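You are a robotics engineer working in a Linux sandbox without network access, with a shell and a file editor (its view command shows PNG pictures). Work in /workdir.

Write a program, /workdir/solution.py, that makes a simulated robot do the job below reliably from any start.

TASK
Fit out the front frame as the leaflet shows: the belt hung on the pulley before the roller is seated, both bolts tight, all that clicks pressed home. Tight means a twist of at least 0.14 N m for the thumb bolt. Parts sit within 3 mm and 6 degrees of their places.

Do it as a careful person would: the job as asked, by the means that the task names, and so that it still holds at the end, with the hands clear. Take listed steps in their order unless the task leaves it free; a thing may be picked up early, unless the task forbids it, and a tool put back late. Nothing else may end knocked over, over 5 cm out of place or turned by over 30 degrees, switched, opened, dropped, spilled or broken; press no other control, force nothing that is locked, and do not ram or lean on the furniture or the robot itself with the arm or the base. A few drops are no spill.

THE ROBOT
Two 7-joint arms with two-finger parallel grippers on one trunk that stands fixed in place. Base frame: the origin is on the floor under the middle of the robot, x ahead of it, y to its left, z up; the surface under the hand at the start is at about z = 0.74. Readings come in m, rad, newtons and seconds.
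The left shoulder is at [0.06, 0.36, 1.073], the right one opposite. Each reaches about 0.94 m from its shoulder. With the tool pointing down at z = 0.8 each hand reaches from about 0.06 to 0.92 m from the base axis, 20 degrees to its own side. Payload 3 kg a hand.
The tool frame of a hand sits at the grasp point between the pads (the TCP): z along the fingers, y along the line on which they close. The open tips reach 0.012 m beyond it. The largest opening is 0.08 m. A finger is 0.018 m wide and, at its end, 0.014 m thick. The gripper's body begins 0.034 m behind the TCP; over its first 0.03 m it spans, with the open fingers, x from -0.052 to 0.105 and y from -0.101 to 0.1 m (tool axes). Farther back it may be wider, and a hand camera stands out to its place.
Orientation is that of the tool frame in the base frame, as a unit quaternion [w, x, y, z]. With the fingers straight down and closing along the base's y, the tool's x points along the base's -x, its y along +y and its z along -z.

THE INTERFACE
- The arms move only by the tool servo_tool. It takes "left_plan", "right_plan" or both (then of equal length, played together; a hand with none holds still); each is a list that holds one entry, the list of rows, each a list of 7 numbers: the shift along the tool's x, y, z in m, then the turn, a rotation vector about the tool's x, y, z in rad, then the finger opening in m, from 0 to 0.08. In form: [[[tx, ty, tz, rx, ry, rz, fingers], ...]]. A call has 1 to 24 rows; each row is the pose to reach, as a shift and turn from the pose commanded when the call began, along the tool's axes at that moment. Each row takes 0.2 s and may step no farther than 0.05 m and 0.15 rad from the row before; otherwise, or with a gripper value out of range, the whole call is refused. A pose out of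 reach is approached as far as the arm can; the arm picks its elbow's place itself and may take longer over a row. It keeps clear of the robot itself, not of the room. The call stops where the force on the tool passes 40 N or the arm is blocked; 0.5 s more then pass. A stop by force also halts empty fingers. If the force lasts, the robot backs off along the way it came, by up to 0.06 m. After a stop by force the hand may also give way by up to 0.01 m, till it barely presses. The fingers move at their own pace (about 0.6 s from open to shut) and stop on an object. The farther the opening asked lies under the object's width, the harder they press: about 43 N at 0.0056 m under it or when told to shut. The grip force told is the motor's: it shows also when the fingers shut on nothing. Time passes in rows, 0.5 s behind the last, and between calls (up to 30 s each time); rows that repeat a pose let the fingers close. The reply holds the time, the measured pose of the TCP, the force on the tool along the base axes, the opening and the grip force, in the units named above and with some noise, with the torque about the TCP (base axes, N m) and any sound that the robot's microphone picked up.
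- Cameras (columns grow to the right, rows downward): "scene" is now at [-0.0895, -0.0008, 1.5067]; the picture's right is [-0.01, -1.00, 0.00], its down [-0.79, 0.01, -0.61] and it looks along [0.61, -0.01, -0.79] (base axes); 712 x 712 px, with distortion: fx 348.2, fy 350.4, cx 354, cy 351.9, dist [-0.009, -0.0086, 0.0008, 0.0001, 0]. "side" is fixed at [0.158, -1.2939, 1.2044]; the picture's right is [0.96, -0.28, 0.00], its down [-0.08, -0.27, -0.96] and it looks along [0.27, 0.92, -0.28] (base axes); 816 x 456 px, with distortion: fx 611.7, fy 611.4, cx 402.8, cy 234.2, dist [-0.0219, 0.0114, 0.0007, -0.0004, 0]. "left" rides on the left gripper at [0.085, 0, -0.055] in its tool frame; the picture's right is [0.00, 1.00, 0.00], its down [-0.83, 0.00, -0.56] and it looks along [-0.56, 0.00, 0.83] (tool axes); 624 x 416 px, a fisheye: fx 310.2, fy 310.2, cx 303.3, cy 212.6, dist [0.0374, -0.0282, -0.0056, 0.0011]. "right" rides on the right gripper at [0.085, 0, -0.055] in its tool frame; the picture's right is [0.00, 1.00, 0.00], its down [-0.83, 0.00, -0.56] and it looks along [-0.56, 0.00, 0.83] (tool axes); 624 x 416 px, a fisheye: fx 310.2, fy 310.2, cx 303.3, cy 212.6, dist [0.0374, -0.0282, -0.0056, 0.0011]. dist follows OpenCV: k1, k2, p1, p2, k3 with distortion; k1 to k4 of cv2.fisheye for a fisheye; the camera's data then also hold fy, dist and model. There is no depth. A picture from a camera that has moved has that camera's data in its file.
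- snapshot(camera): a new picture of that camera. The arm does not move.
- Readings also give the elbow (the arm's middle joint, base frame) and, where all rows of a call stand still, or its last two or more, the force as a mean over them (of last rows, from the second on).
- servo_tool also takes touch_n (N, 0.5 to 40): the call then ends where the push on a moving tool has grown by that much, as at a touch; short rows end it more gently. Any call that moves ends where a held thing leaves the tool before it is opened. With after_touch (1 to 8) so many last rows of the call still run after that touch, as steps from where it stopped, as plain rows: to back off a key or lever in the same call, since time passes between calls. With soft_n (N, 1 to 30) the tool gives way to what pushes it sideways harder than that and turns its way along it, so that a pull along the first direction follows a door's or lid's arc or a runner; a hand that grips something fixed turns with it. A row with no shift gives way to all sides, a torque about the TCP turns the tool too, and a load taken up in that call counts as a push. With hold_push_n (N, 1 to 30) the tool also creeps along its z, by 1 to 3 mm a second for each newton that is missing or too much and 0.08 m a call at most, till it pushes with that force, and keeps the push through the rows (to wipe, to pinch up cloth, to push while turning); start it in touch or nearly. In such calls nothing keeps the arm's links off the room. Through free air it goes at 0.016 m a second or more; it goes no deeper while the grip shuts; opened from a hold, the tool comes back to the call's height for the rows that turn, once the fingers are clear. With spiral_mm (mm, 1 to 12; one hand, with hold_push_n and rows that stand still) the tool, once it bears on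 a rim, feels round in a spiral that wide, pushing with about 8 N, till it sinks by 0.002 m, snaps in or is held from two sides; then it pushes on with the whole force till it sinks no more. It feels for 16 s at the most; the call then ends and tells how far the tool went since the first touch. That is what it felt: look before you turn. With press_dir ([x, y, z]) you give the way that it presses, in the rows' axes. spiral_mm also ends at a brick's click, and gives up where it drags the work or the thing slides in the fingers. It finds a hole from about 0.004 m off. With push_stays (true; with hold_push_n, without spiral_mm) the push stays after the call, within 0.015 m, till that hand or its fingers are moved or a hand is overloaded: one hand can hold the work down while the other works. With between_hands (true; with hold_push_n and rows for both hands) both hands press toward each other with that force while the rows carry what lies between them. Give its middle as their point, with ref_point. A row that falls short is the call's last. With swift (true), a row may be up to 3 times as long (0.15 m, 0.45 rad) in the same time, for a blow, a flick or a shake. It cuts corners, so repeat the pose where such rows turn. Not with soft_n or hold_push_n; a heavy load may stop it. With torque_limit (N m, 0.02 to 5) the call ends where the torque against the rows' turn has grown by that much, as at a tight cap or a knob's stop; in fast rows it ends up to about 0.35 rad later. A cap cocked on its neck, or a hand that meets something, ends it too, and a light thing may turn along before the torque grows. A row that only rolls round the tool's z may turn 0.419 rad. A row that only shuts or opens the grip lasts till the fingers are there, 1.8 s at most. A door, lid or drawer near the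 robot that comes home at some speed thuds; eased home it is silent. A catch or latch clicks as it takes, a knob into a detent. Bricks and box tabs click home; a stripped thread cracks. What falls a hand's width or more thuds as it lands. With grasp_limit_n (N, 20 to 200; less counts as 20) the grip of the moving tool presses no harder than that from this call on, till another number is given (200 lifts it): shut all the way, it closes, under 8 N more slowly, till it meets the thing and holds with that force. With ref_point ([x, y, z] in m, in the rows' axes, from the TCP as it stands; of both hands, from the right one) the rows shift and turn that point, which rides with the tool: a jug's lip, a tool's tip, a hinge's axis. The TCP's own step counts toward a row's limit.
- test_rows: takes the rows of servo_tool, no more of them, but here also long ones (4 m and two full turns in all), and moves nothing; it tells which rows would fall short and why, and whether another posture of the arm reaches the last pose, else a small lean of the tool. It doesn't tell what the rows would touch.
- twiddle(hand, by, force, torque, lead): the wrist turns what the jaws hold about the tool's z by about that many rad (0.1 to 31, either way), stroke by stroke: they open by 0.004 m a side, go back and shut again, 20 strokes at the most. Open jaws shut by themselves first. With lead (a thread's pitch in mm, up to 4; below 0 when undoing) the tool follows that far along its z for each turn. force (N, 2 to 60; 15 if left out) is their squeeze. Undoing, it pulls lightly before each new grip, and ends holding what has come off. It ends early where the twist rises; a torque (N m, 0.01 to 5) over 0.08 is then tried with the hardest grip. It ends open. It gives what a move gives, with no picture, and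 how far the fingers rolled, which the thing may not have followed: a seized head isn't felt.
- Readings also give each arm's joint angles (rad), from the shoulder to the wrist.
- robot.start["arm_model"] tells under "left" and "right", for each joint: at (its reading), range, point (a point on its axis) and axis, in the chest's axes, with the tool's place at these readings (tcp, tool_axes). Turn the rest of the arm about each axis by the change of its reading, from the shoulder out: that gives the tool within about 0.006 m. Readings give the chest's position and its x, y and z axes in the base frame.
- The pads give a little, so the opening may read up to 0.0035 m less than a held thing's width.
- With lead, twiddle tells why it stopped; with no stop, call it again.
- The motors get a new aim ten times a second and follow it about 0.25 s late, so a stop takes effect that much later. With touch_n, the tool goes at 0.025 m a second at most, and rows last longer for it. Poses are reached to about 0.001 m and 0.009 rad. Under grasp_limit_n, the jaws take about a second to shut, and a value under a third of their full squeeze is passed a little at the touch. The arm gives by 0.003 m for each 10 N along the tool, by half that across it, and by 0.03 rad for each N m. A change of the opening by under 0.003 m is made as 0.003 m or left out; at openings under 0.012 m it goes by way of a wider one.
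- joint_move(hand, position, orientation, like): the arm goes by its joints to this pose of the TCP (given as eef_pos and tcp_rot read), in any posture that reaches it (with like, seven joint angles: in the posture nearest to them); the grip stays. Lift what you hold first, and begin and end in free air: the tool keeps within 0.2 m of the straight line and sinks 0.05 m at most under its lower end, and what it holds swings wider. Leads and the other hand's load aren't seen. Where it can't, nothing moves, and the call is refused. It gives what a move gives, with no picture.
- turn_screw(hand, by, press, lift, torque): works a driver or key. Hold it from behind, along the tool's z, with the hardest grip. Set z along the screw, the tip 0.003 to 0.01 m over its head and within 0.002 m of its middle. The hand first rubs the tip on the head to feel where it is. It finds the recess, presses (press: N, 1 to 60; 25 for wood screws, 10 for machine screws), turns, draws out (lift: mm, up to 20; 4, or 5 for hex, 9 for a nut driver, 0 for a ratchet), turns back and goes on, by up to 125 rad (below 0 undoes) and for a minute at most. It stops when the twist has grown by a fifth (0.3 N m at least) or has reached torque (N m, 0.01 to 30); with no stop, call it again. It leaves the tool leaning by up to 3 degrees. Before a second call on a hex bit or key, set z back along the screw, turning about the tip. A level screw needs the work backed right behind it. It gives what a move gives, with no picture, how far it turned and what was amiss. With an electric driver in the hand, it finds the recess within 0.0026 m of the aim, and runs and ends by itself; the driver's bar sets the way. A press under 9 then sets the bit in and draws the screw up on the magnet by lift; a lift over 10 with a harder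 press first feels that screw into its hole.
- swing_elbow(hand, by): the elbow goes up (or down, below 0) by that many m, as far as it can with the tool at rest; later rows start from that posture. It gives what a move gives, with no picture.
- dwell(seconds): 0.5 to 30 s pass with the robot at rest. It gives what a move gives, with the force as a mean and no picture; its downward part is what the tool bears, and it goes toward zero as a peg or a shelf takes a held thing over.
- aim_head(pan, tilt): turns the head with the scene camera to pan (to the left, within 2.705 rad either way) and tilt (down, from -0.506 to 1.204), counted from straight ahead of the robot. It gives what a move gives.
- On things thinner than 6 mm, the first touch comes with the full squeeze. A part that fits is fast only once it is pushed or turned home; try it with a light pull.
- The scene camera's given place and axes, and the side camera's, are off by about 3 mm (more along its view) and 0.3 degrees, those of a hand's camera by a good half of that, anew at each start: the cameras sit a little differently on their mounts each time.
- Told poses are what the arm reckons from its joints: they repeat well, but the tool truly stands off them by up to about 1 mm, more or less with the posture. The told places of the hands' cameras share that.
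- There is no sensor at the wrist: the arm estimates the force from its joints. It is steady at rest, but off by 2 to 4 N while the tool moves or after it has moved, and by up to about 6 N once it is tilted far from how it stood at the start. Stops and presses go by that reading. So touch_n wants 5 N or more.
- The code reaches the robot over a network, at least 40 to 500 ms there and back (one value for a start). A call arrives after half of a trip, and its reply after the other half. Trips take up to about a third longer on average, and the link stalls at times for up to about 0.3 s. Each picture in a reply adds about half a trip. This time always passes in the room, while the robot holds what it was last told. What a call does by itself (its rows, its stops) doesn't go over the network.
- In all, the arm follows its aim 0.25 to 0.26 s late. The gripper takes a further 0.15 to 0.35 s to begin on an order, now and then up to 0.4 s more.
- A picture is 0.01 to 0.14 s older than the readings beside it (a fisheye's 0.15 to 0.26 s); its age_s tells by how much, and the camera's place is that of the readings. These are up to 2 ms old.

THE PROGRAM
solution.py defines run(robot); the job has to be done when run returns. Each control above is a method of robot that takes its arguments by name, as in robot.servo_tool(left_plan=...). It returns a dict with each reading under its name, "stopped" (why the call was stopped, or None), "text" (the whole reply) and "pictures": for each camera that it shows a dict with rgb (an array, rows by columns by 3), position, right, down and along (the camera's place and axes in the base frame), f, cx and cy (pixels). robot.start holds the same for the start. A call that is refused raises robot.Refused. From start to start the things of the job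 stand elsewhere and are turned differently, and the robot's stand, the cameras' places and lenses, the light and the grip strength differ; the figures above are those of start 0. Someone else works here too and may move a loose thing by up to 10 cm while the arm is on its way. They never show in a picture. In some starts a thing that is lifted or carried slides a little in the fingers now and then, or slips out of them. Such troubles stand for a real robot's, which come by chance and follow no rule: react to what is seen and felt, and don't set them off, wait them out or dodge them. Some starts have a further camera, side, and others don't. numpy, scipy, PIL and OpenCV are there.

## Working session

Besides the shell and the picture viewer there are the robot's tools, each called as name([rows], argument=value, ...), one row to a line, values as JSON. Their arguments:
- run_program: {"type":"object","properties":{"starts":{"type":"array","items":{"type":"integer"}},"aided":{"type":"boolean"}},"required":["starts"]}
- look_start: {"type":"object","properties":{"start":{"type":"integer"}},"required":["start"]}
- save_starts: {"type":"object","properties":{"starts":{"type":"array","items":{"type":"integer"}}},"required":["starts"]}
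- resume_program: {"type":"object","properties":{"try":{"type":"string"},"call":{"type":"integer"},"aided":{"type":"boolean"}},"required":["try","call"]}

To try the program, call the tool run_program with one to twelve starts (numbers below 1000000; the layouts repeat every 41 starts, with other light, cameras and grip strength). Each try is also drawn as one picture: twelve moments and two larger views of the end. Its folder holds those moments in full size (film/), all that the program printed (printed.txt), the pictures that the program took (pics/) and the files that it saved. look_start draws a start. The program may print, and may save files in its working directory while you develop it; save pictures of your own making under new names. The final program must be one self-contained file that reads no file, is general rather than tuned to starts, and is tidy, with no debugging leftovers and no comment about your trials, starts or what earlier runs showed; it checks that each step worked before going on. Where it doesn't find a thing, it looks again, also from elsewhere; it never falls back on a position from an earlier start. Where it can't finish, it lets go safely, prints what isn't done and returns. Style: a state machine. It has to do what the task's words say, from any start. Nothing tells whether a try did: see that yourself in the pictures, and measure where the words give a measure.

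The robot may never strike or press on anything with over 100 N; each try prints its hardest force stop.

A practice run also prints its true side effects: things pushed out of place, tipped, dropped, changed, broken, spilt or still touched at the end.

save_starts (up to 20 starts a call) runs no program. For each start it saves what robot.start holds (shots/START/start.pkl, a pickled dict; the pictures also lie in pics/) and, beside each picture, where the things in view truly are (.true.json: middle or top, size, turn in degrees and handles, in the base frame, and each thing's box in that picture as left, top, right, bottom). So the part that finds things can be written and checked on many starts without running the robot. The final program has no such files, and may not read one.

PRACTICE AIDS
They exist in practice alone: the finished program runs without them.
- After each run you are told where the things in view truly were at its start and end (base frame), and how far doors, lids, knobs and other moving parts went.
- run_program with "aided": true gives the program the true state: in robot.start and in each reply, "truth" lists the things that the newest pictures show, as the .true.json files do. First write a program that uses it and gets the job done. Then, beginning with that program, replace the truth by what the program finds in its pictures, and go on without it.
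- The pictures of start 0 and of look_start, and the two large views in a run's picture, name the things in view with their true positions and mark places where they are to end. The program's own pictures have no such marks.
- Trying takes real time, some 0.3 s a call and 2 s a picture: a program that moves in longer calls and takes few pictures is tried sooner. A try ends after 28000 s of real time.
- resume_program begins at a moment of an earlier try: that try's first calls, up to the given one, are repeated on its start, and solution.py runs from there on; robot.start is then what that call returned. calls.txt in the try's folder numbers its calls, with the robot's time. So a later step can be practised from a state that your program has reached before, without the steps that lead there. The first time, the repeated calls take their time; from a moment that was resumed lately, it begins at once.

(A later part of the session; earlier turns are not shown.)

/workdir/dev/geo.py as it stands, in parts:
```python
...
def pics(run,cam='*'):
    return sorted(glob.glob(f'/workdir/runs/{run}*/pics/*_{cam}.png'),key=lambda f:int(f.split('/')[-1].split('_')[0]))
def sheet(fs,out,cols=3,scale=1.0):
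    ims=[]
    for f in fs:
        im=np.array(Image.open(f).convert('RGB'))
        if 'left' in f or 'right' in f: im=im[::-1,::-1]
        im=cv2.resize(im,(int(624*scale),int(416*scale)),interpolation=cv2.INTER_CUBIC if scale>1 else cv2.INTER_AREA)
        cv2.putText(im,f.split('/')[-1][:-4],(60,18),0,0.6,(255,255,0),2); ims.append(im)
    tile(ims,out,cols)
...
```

run_program(starts=[2,3,4,18])

```text
start 2: the program ran to its end; ended at 118 s after 46 calls; force stops 0; side effects: none; picture: runs/010_start2/film.png
truly, at the start (base frame, m): drive roller middle [0.313, -0.015, 0.813], turned -90.0 degrees; ribbed belt middle [0.331, -0.399, 0.744], turned -79.0 degrees; frame wheel middle [0.44, 0.39, 0.769], turned -90.0 degrees; motor pad middle [0.641, 0.342, 0.749], turned -62.0 degrees; frame wheel middle [0.44, -0.42, 0.769], turned -90.0 degrees; motor pad middle [0.577, -0.465, 0.749], turned -73.0 degrees; finned power module middle [0.298, 0.35, 0.755], turned -77.0 degrees; capacitor middle [0.376, 0.414, 0.758], turned -92.0 degrees; cord grommet middle [0.37, 0.287, 0.751], turned 5.0 degrees; wheel hood middle [0.469, 0.315, 0.754], turned -107.0 degrees; deck cushion middle [0.62, 0.276, 0.747], turned -92.0 degrees; corner bumper middle [0.676, 0.171, 0.75], turned -76.0 degrees; thumb bolt middle [0.525, 0.39, 0.763], turned -90.0 degrees; wheel hood middle [0.454, -0.306, 0.754], turned -58.0 degrees; deck cushion middle [0.569, -0.284, 0.747], turned -99.0 degrees; corner bumper middle [0.587, -0.359, 0.75], turned -66.0 degrees
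truly, at the end (base frame, m): drive roller middle [0.313, -0.015, 0.813], turned -90.0 degrees; ribbed belt middle [0.331, -0.399, 0.744], turned -79.0 degrees; frame wheel middle [0.44, 0.39, 0.769], turned -90.0 degrees; motor pad middle [0.641, 0.342, 0.749], turned -62.0 degrees; frame wheel middle [0.44, -0.42, 0.769], turned -90.0 degrees; motor pad middle [0.577, -0.465, 0.749], turned -73.0 degrees; finned power module middle [0.298, 0.35, 0.755], turned -77.0 degrees; capacitor middle [0.376, 0.414, 0.758], turned -92.0 degrees; cord grommet middle [0.37, 0.287, 0.751], turned 5.0 degrees; wheel hood middle [0.469, 0.315, 0.754], turned -107.0 degrees; deck cushion middle [0.62, 0.276, 0.747], turned -92.0 degrees; corner bumper middle [0.676, 0.171, 0.75], turned -76.0 degrees; thumb bolt middle [0.525, 0.39, 0.763], turned -90.0 degrees; wheel hood middle [0.454, -0.306, 0.754], turned -58.0 degrees; deck cushion middle [0.569, -0.284, 0.747], turned -99.0 degrees; corner bumper middle [0.587, -0.359, 0.75], turned -66.0 degrees
 0.05, 0.09] [0.1461, -0.337, 1.3871] 25.5 19
2 right 207 [122.64, -112.5, 163.66, -0.0, -155.0, -0.0] plan 0.5 score 1.45 [-0.07, 0.37, -0.07, 0.02, 0.03, -0.01] [0.02, -0.21, 0.86, 0.01, -0.0, -0.07] err [-0.04, 0.29, -0.09, 0.12, 0.05, -0.02] [0.3011, -0.2917, 1.282] 30.6 24
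3 right 106 [-245.8, 112.5, 194.0, 0.0, 180.0, 0.0] plan 0.5 score 1.03 [0.3, 0.0, -0.33, 0.07, -0.01, -0.02] [0.02, 0.08, 0.67, -0.0, -0.03, -0.09] err [-0.16, 0.19, 0.21, -0.09, -0.01, 0.16] [0.107, -0.2699, 1.3831] 36.6 28
  skip left [209.75, 163.62, 195.7, 166.3, 68.88, -0.0] True
4 left 96 [184.0, 224.2, 195.7, -180.0, 0.0, 0.0] plan 0.5 score 1.41 [3.5, 0.47, -0.44, -0.04, -0.0, 0.1] [1.57, 1.08, 0.44, -0.11, 0.05, -0.07] err [0.32, -0.24, 0.54, -0.03, -0.17, -0.07] [0.2671, 0.34, 1.325] 53.3 38
5 right 98 [107.23, -300.27, 163.66, 59.84, -144.47, 13.27] plan 0.5 score 1.23 [0.56, 0.55, 0.3, -0.01, 0.02, -0.01] [0.68, -0.2, 0.63, -0.02, -0.04, -0.12] err [-0.27, 0.44, 0.18, -0.13, -0.04, 0.03] [0.2578, -0.3172, 1.329] 66.9 47
6 left 50 [-75.01, 225.8, 164.44, -0.0, -155.0, -0.0] plan 0.5 score 1.37 [-0.28, 0.16, 0.07, -0.04, 0.02, -0.0] [1.36, 1.07, 0.55, -0.12, 0.07, -0.08] err [0.07, -0.22, 0.06, -0.18, 0.05, 0.02] [0.1541, 0.33, 1.384] 76.2 53
  skip right [217.36, 112.5, 163.66, 175.73, -0.0, 38.96] True
  skip left [215.01, 111.7, 164.44, 175.73, -0.0, 38.96] True
7 right 32 [-30.0, -365.8, 194.0, -127.28, 127.28, 0.0] plan 0.6 score 1.35 [0.54, -0.32, -0.24, -0.02, -0.04, -0.0] [0.7, 0.03, 0.78, -0.03, -0.03, -0.12] err [-0.16, -0.06, -0.13, 0.07, -0.07, -0.23] [0.0841, -0.3778, 1.3982] 86.6 59
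  skip right [217.36, 112.5, 163.66, 175.73, -0.0, 38.96] True
  skip left [215.01, 111.7, 164.44, 175.73, -0.0, 38.96] True
8 left 30 [215.01, 224.2, 164.44, 175.73, -0.0, 38.96] plan 0.6 score 1.47 [0.06, 0.22, 0.18, 0.02, -0.01, 0.03] [1.33, 1.04, 0.65, -0.12, 0.07, -0.1] err [0.52, -0.28, 0.14, -0.06, 0.08, -0.06] [0.275, 0.3339, 1.318] 100.9 68
  skip left [184.0, -0.8, 195.7, -180.0, 0.0, 0.0] True
  skip left [215.01, 111.7, 164.44, 175.73, -0.0, 38.96] True
  skip right [270.0, -140.8, 194.0, -127.28, 127.28, 0.0] True
  skip left [215.01, -113.3, 164.44, 175.73, -0.0, 38.96] True
  skip right [210.46, -165.46, 194.0, -166.3, 68.88, 0.0] True
9 right 18 [210.46, -277.96, 194.0, -166.3, 68.88, 0.0] plan 0.7 score 1.24 [-0.46, -0.19, 0.19, -0.02, 0.05, 0.01] [0.62, -0.01, 0.69, -0.02, -0.04, -0.13] err [0.08, 0.06, -0.26, 0.1, 0.23, -0.06] [0.2748, -0.342, 1.3189] 117.6 77

start 3: the program ran to its end; ended at 118 s after 46 calls; force stops 0; side effects: none; picture: runs/010_start3/film.png
truly, at the start (base frame, m): drive roller middle [0.313, -0.015, 0.813], turned -90.0 degrees; ribbed belt middle [0.333, -0.389, 0.744], turned -86.0 degrees; frame wheel middle [0.44, 0.39, 0.769], turned -90.0 degrees; motor pad middle [0.657, 0.367, 0.749], turned -99.0 degrees; frame wheel middle [0.44, -0.42, 0.769], turned -90.0 degrees; motor pad middle [0.579, -0.469, 0.749], turned -69.0 degrees; finned power module middle [0.298, 0.37, 0.755], turned -76.0 degrees; capacitor middle [0.386, 0.349, 0.758], turned -83.0 degrees; cord grommet middle [0.347, 0.268, 0.751], turned 11.0 degrees; wheel hood middle [0.45, 0.314, 0.754], turned -96.0 degrees; deck cushion middle [0.488, 0.247, 0.747], turned -103.0 degrees; corner bumper middle [0.704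, 0.273, 0.75], turned -95.0 degrees; thumb bolt middle [0.525, 0.39, 0.763], turned -90.0 degrees; wheel hood middle [0.471, -0.327, 0.754], turned -109.0 degrees; deck cushion middle [0.557, -0.341, 0.747], turned -69.0 degrees; corner bumper middle [0.617, -0.326, 0.75], turned -57.0 degrees
truly, at the end (base frame, m): drive roller middle [0.313, -0.015, 0.813], turned -90.0 degrees; ribbed belt middle [0.333, -0.389, 0.744], turned -86.0 degrees; frame wheel middle [0.44, 0.39, 0.769], turned -90.0 degrees; motor pad middle [0.657, 0.367, 0.749], turned -99.0 degrees; frame wheel middle [0.44, -0.42, 0.769], turned -90.0 degrees; motor pad middle [0.579, -0.469, 0.749], turned -69.0 degrees; finned power module middle [0.298, 0.37, 0.755], turned -76.0 degrees; capacitor middle [0.386, 0.349, 0.758], turned -83.0 degrees; cord grommet middle [0.347, 0.268, 0.751], turned 11.0 degrees; wheel hood middle [0.45, 0.314, 0.754], turned -96.0 degrees; deck cushion middle [0.488, 0.247, 0.747], turned -103.0 degrees; corner bumper middle [0.704, 0.273, 0.75], turned -95.0 degrees; thumb bolt middle [0.525, 0.39, 0.763], turned -90.0 degrees; wheel hood middle [0.471, -0.327, 0.754], turned -109.0 degrees; deck cushion middle [0.557, -0.341, 0.747], turned -69.0 degrees; corner bumper middle [0.617, -0.326, 0.75], turned -57.0 degrees
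ft 379 [-74.96, 226.2, 164.53, -0.0, -155.0, -0.0] plan 0.5 score 1.42 [-4.94, 0.77, -3.04, -0.19, 0.06, -0.92] [-0.07, 0.33, -3.1, -0.05, 0.14, -0.04] err [-0.34, -0.05, -0.21, 0.17, 0.05, -0.0] [0.1538, 0.329, 1.3842] 14.4 12
1 right 375 [-29.83, -284.95, 163.96, 113.44, -113.44, 25.15] plan 0.5 score 1.46 [-2.58, 3.03, 3.46, 0.02, -0.01, -0.83] [-0.12, -0.26, 2.9, 0.02, 0.01, -0.03] err [0.09, 0.03, 0.24, 0.19, -0.01, -0.01] [0.138, -0.3399, 1.3899] 24.8 19
2 left 222 [109.77, 186.93, 164.53, -59.84, -144.47, -13.27] plan 0.5 score 1.64 [-0.67, 0.24, -0.18, -0.02, 0.01, -0.11] [0.23, 0.45, -3.27, -0.04, 0.17, -0.06] err [0.13, 0.17, 0.05, -0.31, -0.08, -0.05] [0.2761, 0.2831, 1.3062] 34.9 26
3 right 133 [107.28, -187.96, 163.96, 59.84, -144.47, 13.27] plan 0.5 score 1.63 [-0.11, 0.21, 0.67, 0.13, 0.05, 0.03] [0.05, -0.23, 3.03, 0.06, -0.08, -0.05] err [0.39, 0.71, 0.18, 0.05, 0.05, 0.02] [0.2722, -0.2978, 1.3132] 43.9 31
4 left 77 [-244.0, 113.7, 195.8, 0.0, 180.0, 0.0] plan 0.5 score 1.13 [-0.1, -0.53, -0.52, 0.03, 0.02, -0.04] [0.2, 0.58, -3.29, -0.06, 0.19, -0.1] err [0.03, 0.1, -0.08, -0.11, 0.18, 0.05] [-0.0262, 0.3749, 1.388] 54.0 38
5 left 61 [184.0, 223.8, 195.8, -180.0, 0.0, 0.0] plan 0.5 score 1.39 [1.29, 0.14, 0.63, -0.13, 0.05, 0.03] [0.81, 1.02, -2.72, -0.03, 0.11, -0.1] err [-0.58, -0.06, -0.69, 0.01, 0.28, 0.18] [0.262, 0.326, 1.3271] 63.0 44
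6 right 47 [70.17, -284.95, 163.96, 113.44, -113.44, 25.15] plan 0.5 score 1.43 [-0.02, 0.13, -0.25, -0.01, -0.01, -0.02] [0.08, -0.37, 2.93, 0.05, -0.07, -0.05] err [-0.09, 0.31, 0.02, 0.16, -0.17, 0.03] [0.206, -0.3321, 1.364] 77.2 53
  skip right [210.73, -277.99, 194.23, -166.3, 68.88, 0.0] True
7 left 33 [71.2, 282.46, 164.53, -113.44, -113.44, -25.15] plan 0.5 score 1.41 [0.07, 0.01, 0.15, 0.02, -0.03, -0.03] [0.81, 1.01, -2.67, -0.05, 0.11, -0.1] err [0.05, 0.21, 0.32, -0.03, -0.09, -0.04] [0.2069, 0.3131, 1.3611] 88.0 60
  skip right [210.73, -277.99, 194.23, -166.3, 68.88, 0.0] True
  skip right [270.17, -253.51, 194.23, -127.28, 127.28, 0.0] True
8 right 25 [186.01, -337.33, 194.23, -180.0, 0.0, 0.0] plan 0.7 score 1.42 [1.7, 1.23, 0.41, 0.11, 0.05, -0.14] [-0.12, 0.34, 3.41, 0.07, 0.0, 0.0] err [-0.12, 0.05, 0.11, -0.1, -0.0, 0.09] [0.257, -0.3751, 1.3331] 102.1 68
9 left 19 [-174.96, -111.3, 164.53, -0.0, -155.0, -0.0] plan 0.5 score 1.6 [-0.97, 0.1, -0.15, -0.0, 0.04, 0.01] [1.0, 1.19, -2.83, -0.05, 0.09, -0.03] err [0.34, 0.13, 0.68, -0.08, -0.13, 0.13] [0.1882, 0.2149, 1.336] 117.9 76

start 4: the program ran to its end; ended at 80 s after 37 calls; force stops 0; side effects: none; picture: runs/010_start4/film.png
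truly, at the start (base frame, m): drive roller middle [0.313, -0.015, 0.813], turned -90.0 degrees; ribbed belt middle [0.305, -0.385, 0.744], turned -86.0 degrees; frame wheel middle [0.44, 0.39, 0.769], turned -90.0 degrees; motor pad middle [0.576, 0.354, 0.749], turned -126.0 degrees; frame wheel middle [0.44, -0.42, 0.769], turned -90.0 degrees; motor pad middle [0.584, -0.398, 0.749], turned -83.0 degrees; finned power module middle [0.307, 0.357, 0.755], turned -95.0 degrees; capacitor middle [0.372, 0.39, 0.758], turned -100.0 degrees; cord grommet middle [0.386, 0.292, 0.751], turned -15.0 degrees; wheel hood middle [0.45, 0.322, 0.754], turned -90.0 degrees; deck cushion middle [0.484, 0.25, 0.747], turned -54.0 degrees; corner bumper middle [0.607, 0.289, 0.75], turned -69.0 degrees; thumb bolt middle [0.525, 0.39, 0.763], turned -90.0 degrees; wheel hood middle [0.453, -0.344, 0.754], turned -109.0 degrees; deck cushion middle [0.515, -0.284, 0.747], turned -53.0 degrees; corner bumper middle [0.671, -0.356, 0.75], turned -109.0 degrees
truly, at the end (base frame, m): drive roller middle [0.313, -0.015, 0.813], turned -90.0 degrees; ribbed belt middle [0.305, -0.385, 0.744], turned -86.0 degrees; frame wheel middle [0.44, 0.39, 0.769], turned -90.0 degrees; motor pad middle [0.576, 0.354, 0.749], turned -126.0 degrees; frame wheel middle [0.44, -0.42, 0.769], turned -90.0 degrees; motor pad middle [0.584, -0.398, 0.749], turned -83.0 degrees; finned power module middle [0.307, 0.357, 0.755], turned -95.0 degrees; capacitor middle [0.372, 0.39, 0.758], turned -100.0 degrees; cord grommet middle [0.386, 0.292, 0.751], turned -15.0 degrees; wheel hood middle [0.45, 0.322, 0.754], turned -90.0 degrees; deck cushion middle [0.484, 0.25, 0.747], turned -54.0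 degrees; corner bumper middle [0.607, 0.289, 0.75], turned -69.0 degrees; thumb bolt middle [0.525, 0.39, 0.763], turned -90.0 degrees; wheel hood middle [0.453, -0.344, 0.754], turned -109.0 degrees; deck cushion middle [0.515, -0.284, 0.747], turned -53.0 degrees; corner bumper middle [0.671, -0.356, 0.75], turned -109.0 degrees
 left 384 [-30.8, 282.15, 164.24, -113.44, -113.44, -25.15] plan 0.5 score 1.47 [-0.3, 5.78, -3.76, 0.17, 0.06, -0.17] [0.0, 0.34, -2.41, -0.14, 0.05, -0.0] err [-0.06, 0.07, 0.22, -0.12, -0.01, 0.03] [0.137, 0.332, 1.389] 14.4 12
1 right 374 [-76.82, -224.4, 163.86, -0.0, -155.0, -0.0] plan 0.5 score 1.29 [4.23, 3.53, 2.02, 0.14, -0.02, -0.16] [-0.13, -0.24, 1.25, 0.02, -0.11, -0.03] err [-0.09, -0.2, 0.15, 0.17, -0.03, -0.04] [0.1449, -0.3368, 1.3871] 24.3 18
  skip right [223.18, -224.4, 163.86, -0.0, -155.0, -0.0] True
2 right 236 [123.18, -111.9, 163.86, -0.0, -155.0, -0.0] plan 0.6 score 1.52 [-0.35, 0.73, -0.57, 0.03, -0.02, 0.06] [-0.14, -0.18, 0.8, 0.06, -0.12, -0.13] err [-0.1, -0.04, 0.08, -0.07, -0.03, 0.14] [0.301, -0.291, 1.2821] 28.9 23
  skip right [223.18, -224.4, 163.86, -0.0, -155.0, -0.0] True
3 right 108 [-245.4, 0.6, 194.4, 0.0, 180.0, 0.0] plan 0.5 score 0.99 [0.43, -0.43, 0.45, -0.03, -0.07, -0.04] [-0.14, -0.21, 0.56, 0.1, -0.09, -0.13] err [-0.85, 0.15, -0.08, -0.08, -0.01, 0.11] [0.0391, -0.333, 1.398] 34.3 27
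  skip right [223.18, -224.4, 163.86, -0.0, -155.0, -0.0] True
4 right 92 [70.6, -390.68, 163.86, -113.44, -113.44, -25.15] plan 0.5 score 1.32 [0.34, 0.0, -0.03, -0.03, -0.05, 0.06] [-0.25, 0.07, 0.61, 0.11, -0.12, -0.14] err [0.41, 0.2, -0.01, -0.15, 0.05, -0.11] [0.2059, -0.3769, 1.365] 40.2 32
5 left 81 [69.2, 169.65, 164.24, -113.44, -113.44, -25.15] plan 0.5 score 1.59 [1.18, 0.05, -0.89, 0.05, -0.05, 0.14] [-0.04, 0.35, -2.89, -0.16, 0.01, -0.06] err [0.41, -0.04, 0.31, 0.07, -0.1, 0.08] [0.2259, 0.2861, 1.3439] 50.7 38
6 left 65 [183.59, 0.8, 195.67, -180.0, 0.0, 0.0] plan 0.5 score 1.4 [1.88, 0.31, -0.78, 0.13, -0.01, -0.01] [0.58, 1.24, -2.76, -0.17, 0.09, -0.04] err [-0.08, -0.36, 0.02, 0.16, 0.09, -0.15] [0.3139, 0.2699, 1.2579] 56.4 43
7 left 32 [69.2, 282.15, 164.24, -113.44, -113.44, -25.15] plan 0.5 score 1.43 [-0.34, -0.11, -0.08, 0.04, 0.01, -0.01] [0.66, 1.13, -2.73, -0.2, 0.09, -0.05] err [0.2, 0.2, 0.18, -0.14, 0.07, -0.01] [0.2072, 0.32, 1.3622] 62.1 47
8 right 31 [107.18, -186.97, 163.86, 59.84, -144.47, 13.27] plan 0.5 score 1.6 [-0.07, 0.3, 0.03, 0.0, 0.01, -0.01] [-0.27, -0.07, 0.54, 0.1, -0.12, -0.16] err [-0.1, -0.2, 0.1, -0.19, 0.02, -0.11] [0.271, -0.2909, 1.3128] 71.4 53
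9 left 17 [-74.65, 224.2, 164.24, -0.0, -155.0, -0.0] plan 0.6 score 1.44 [0.36, 0.57, 0.31, -0.08, -0.01, 0.08] [0.23, 0.89, -2.52, -0.2, 0.13, -0.05] err [-0.02, 0.41, 0.1, -0.07, 0.04, 0.1] [0.1543, 0.3291, 1.3841] 80.2 59

start 18: the program ran to its end; ended at 105 s after 46 calls; force stops 0; side effects: none; picture: runs/010_start18/film.png
truly, at the start (base frame, m): drive roller middle [0.513, -0.015, 0.813], turned -90.0 degrees; ribbed belt middle [0.532, -0.412, 0.744], turned -90.0 degrees; frame wheel middle [0.64, 0.39, 0.769], turned -90.0 degrees; motor pad middle [0.901, 0.394, 0.749], turned -86.0 degrees; frame wheel middle [0.64, -0.42, 0.769], turned -90.0 degrees; motor pad middle [0.856, -0.36, 0.749], turned -57.0 degrees; finned power module middle [0.506, 0.372, 0.755], turned -92.0 degrees; capacitor middle [0.57, 0.409, 0.758], turned -90.0 degrees; cord grommet middle [0.488, 0.185, 0.751], turned 23.0 degrees; wheel hood middle [0.662, 0.279, 0.754], turned -134.0 degrees; deck cushion middle [0.734, 0.292, 0.747], turned -90.0 degrees; corner bumper middle [0.914, 0.227, 0.75], turned -127.0 degrees; thumb bolt middle [0.725, 0.39, 0.763], turned -90.0 degrees; wheel hood middle [0.66, -0.31, 0.754], turned -80.0 degrees; deck cushion middle [0.67, -0.363, 0.747], turned -90.0 degrees; corner bumper middle [0.795, -0.292, 0.75], turned -83.0 degrees
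truly, at the end (base frame, m): drive roller middle [0.513, -0.015, 0.813], turned -90.0 degrees; ribbed belt middle [0.532, -0.412, 0.744], turned -90.0 degrees; frame wheel middle [0.64, 0.39, 0.769], turned -90.0 degrees; motor pad middle [0.901, 0.394, 0.749], turned -86.0 degrees; frame wheel middle [0.64, -0.42, 0.769], turned -90.0 degrees; motor pad middle [0.856, -0.36, 0.749], turned -57.0 degrees; finned power module middle [0.506, 0.372, 0.755], turned -92.0 degrees; capacitor middle [0.57, 0.409, 0.758], turned -90.0 degrees; cord grommet middle [0.488, 0.185, 0.751], turned 23.0 degrees; wheel hood middle [0.662, 0.279, 0.754], turned -134.0 degrees; deck cushion middle [0.734, 0.292, 0.747], turned -90.0 degrees; corner bumper middle [0.914, 0.227, 0.75], turned -127.0 degrees; thumb bolt middle [0.725, 0.39, 0.763], turned -90.0 degrees; wheel hood middle [0.66, -0.31, 0.754], turned -80.0 degrees; deck cushion middle [0.67, -0.363, 0.747], turned -90.0 degrees; corner bumper middle [0.795, -0.292, 0.75], turned -83.0 degrees
-7.82] 1.2302229304963859 0.9485794391020459
0 left 385 [-75.73, 226.43, 164.78, -0.0, -155.0, -0.0] plan 0.5 score 1.23 [-2.6, -11.88, -1.24, 0.05, 0.03, -0.12] [0.53, 0.14, -0.85, -0.03, -0.03, -0.04] err [0.35, -0.15, 0.15, -0.24, 0.05, 0.02] [0.2888, 0.3099, 1.3012] 13.9 12
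1 right 366 [-29.3, -284.45, 163.58, 113.44, -113.44, 25.15] plan 0.5 score 1.36 [-1.84, -8.36, 2.29, -0.07, 0.02, 0.23] [-0.07, 0.25, 2.43, -0.05, -0.02, 0.01] err [-0.42, -0.2, -0.13, -0.08, 0.06, 0.09] [0.2728, -0.3211, 1.3182] 23.7 18
2 right 212 [16.95, 113.2, 163.58, 175.73, -0.0, 38.96] plan 0.5 score 1.54 [0.24, -1.32, -0.34, -0.08, 0.05, 0.01] [-0.56, -0.04, 1.99, -0.0, -0.07, 0.03] err [-0.23, -0.15, -0.3, 0.17, 0.06, -0.06] [0.3209, -0.225, 1.2169] 29.3 23
  skip left [71.43, 283.23, 164.78, -113.44, -113.44, -25.15] True
  skip left [-28.57, 283.23, 164.78, -113.44, -113.44, -25.15] True
3 left 105 [71.43, 364.8, 195.7, 127.28, 127.28, -0.0] plan 0.5 score 1.42 [-0.72, 1.74, 0.0, 0.03, -0.01, -0.0] [1.32, 0.37, -0.39, -0.05, -0.01, -0.08] err [0.17, 0.28, 0.2, 0.06, 0.18, -0.0] [0.3151, 0.362, 1.277] 43.1 32
4 right 100 [-145.4, -225.7, 194.1, 0.0, 180.0, 0.0] plan 0.4 score 1.12 [0.4, -0.96, 0.09, -0.03, 0.02, -0.04] [-0.13, -0.41, 1.82, -0.01, -0.07, 0.08] err [-0.06, 0.34, -0.19, 0.14, 0.09, -0.02] [0.1689, -0.3401, 1.38] 52.3 38
5 right 68 [-245.4, 111.8, 194.1, 0.0, 180.0, 0.0] plan 0.4 score 1.11 [0.68, -0.31, 0.31, 0.01, -0.06, -0.03] [0.06, -0.51, 1.67, 0.01, -0.09, 0.12] err [0.21, -0.05, -0.25, -0.13, 0.08, 0.09] [0.2061, -0.248, 1.3429] 57.2 42
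6 right 43 [69.3, -278.05, 163.58, -113.44, -113.44, -25.15] plan 0.4 score 1.6 [-0.48, -0.65, -0.17, -0.03, 0.01, 0.01] [0.24, -0.68, 1.74, 0.02, -0.1, 0.17] err [0.32, -0.06, -0.37, -0.16, -0.05, -0.18] [0.3259, -0.3771, 1.262] 62.8 46
7 left 38 [115.73, 111.07, 164.78, 175.73, -0.0, 38.96] plan 0.5 score 1.31 [0.27, 0.56, 0.2, -0.05, 0.03, 0.01] [1.71, 0.52, -0.57, -0.03, -0.04, -0.1] err [0.11, 0.12, 0.27, 0.11, -0.14, -0.1] [0.3379, 0.2891, 1.229] 76.5 55
8 right 24 [110.67, -389.68, 194.1, -166.3, 68.88, 0.0] plan 0.5 score 1.29 [-0.67, -0.03, 0.48, 0.04, 0.02, 0.05] [0.24, -0.62, 1.65, 0.03, -0.11, 0.19] err [0.03, -0.04, -0.31, -0.08, -0.07, 0.05] [0.3409, -0.4171, 1.2291] 92.2 63
9 left 16 [71.43, 283.23, 164.78, -113.44, -113.44, -25.15] plan 0.4 score 1.35 [-0.0, -0.17, 0.07, 0.01, 0.01, 0.01] [1.71, 0.44, -0.48, -0.04, -0.04, -0.1] err [0.16, 0.04, -0.08, -0.05, 0.06, -0.09] [0.3321, 0.296, 1.2431] 104.5 70
```

```bash
cd /workdir/runs; head -qn2 010_*/printed.txt; ls 010_start2; cd ../dev; python -c "
import geo
geo.sheet(geo.pics('010_start3','[lr]*')[2:11],'/tmp/a.png',3)"
```

```text
wall 1798087408.2077432
leaflet [199.5, -49.0, 0.0, 2.09, 29.95, -7.82] 1.2302229304963859 0.9485794391020459
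wall 1798087405.1946516
leaflet [190.5, -155.5, 0.0, -2.36, 29.94, 8.79] 1.5637328532278971 1.0363101746199745
wall 1798087403.150605
leaflet [195.0, 19.0, 0.0, 0.92, 29.99, -3.42] 1.562413300055571 0.9627342559737514
wall 1798087407.433827
leaflet [219.0, -74.5, 0.0, 1.44, 29.98, -5.37] 1.6181414823866673 0.9720521567879323
calls.txt
film
film.png
pics
printed.txt
solution.py
survey.pkl
```

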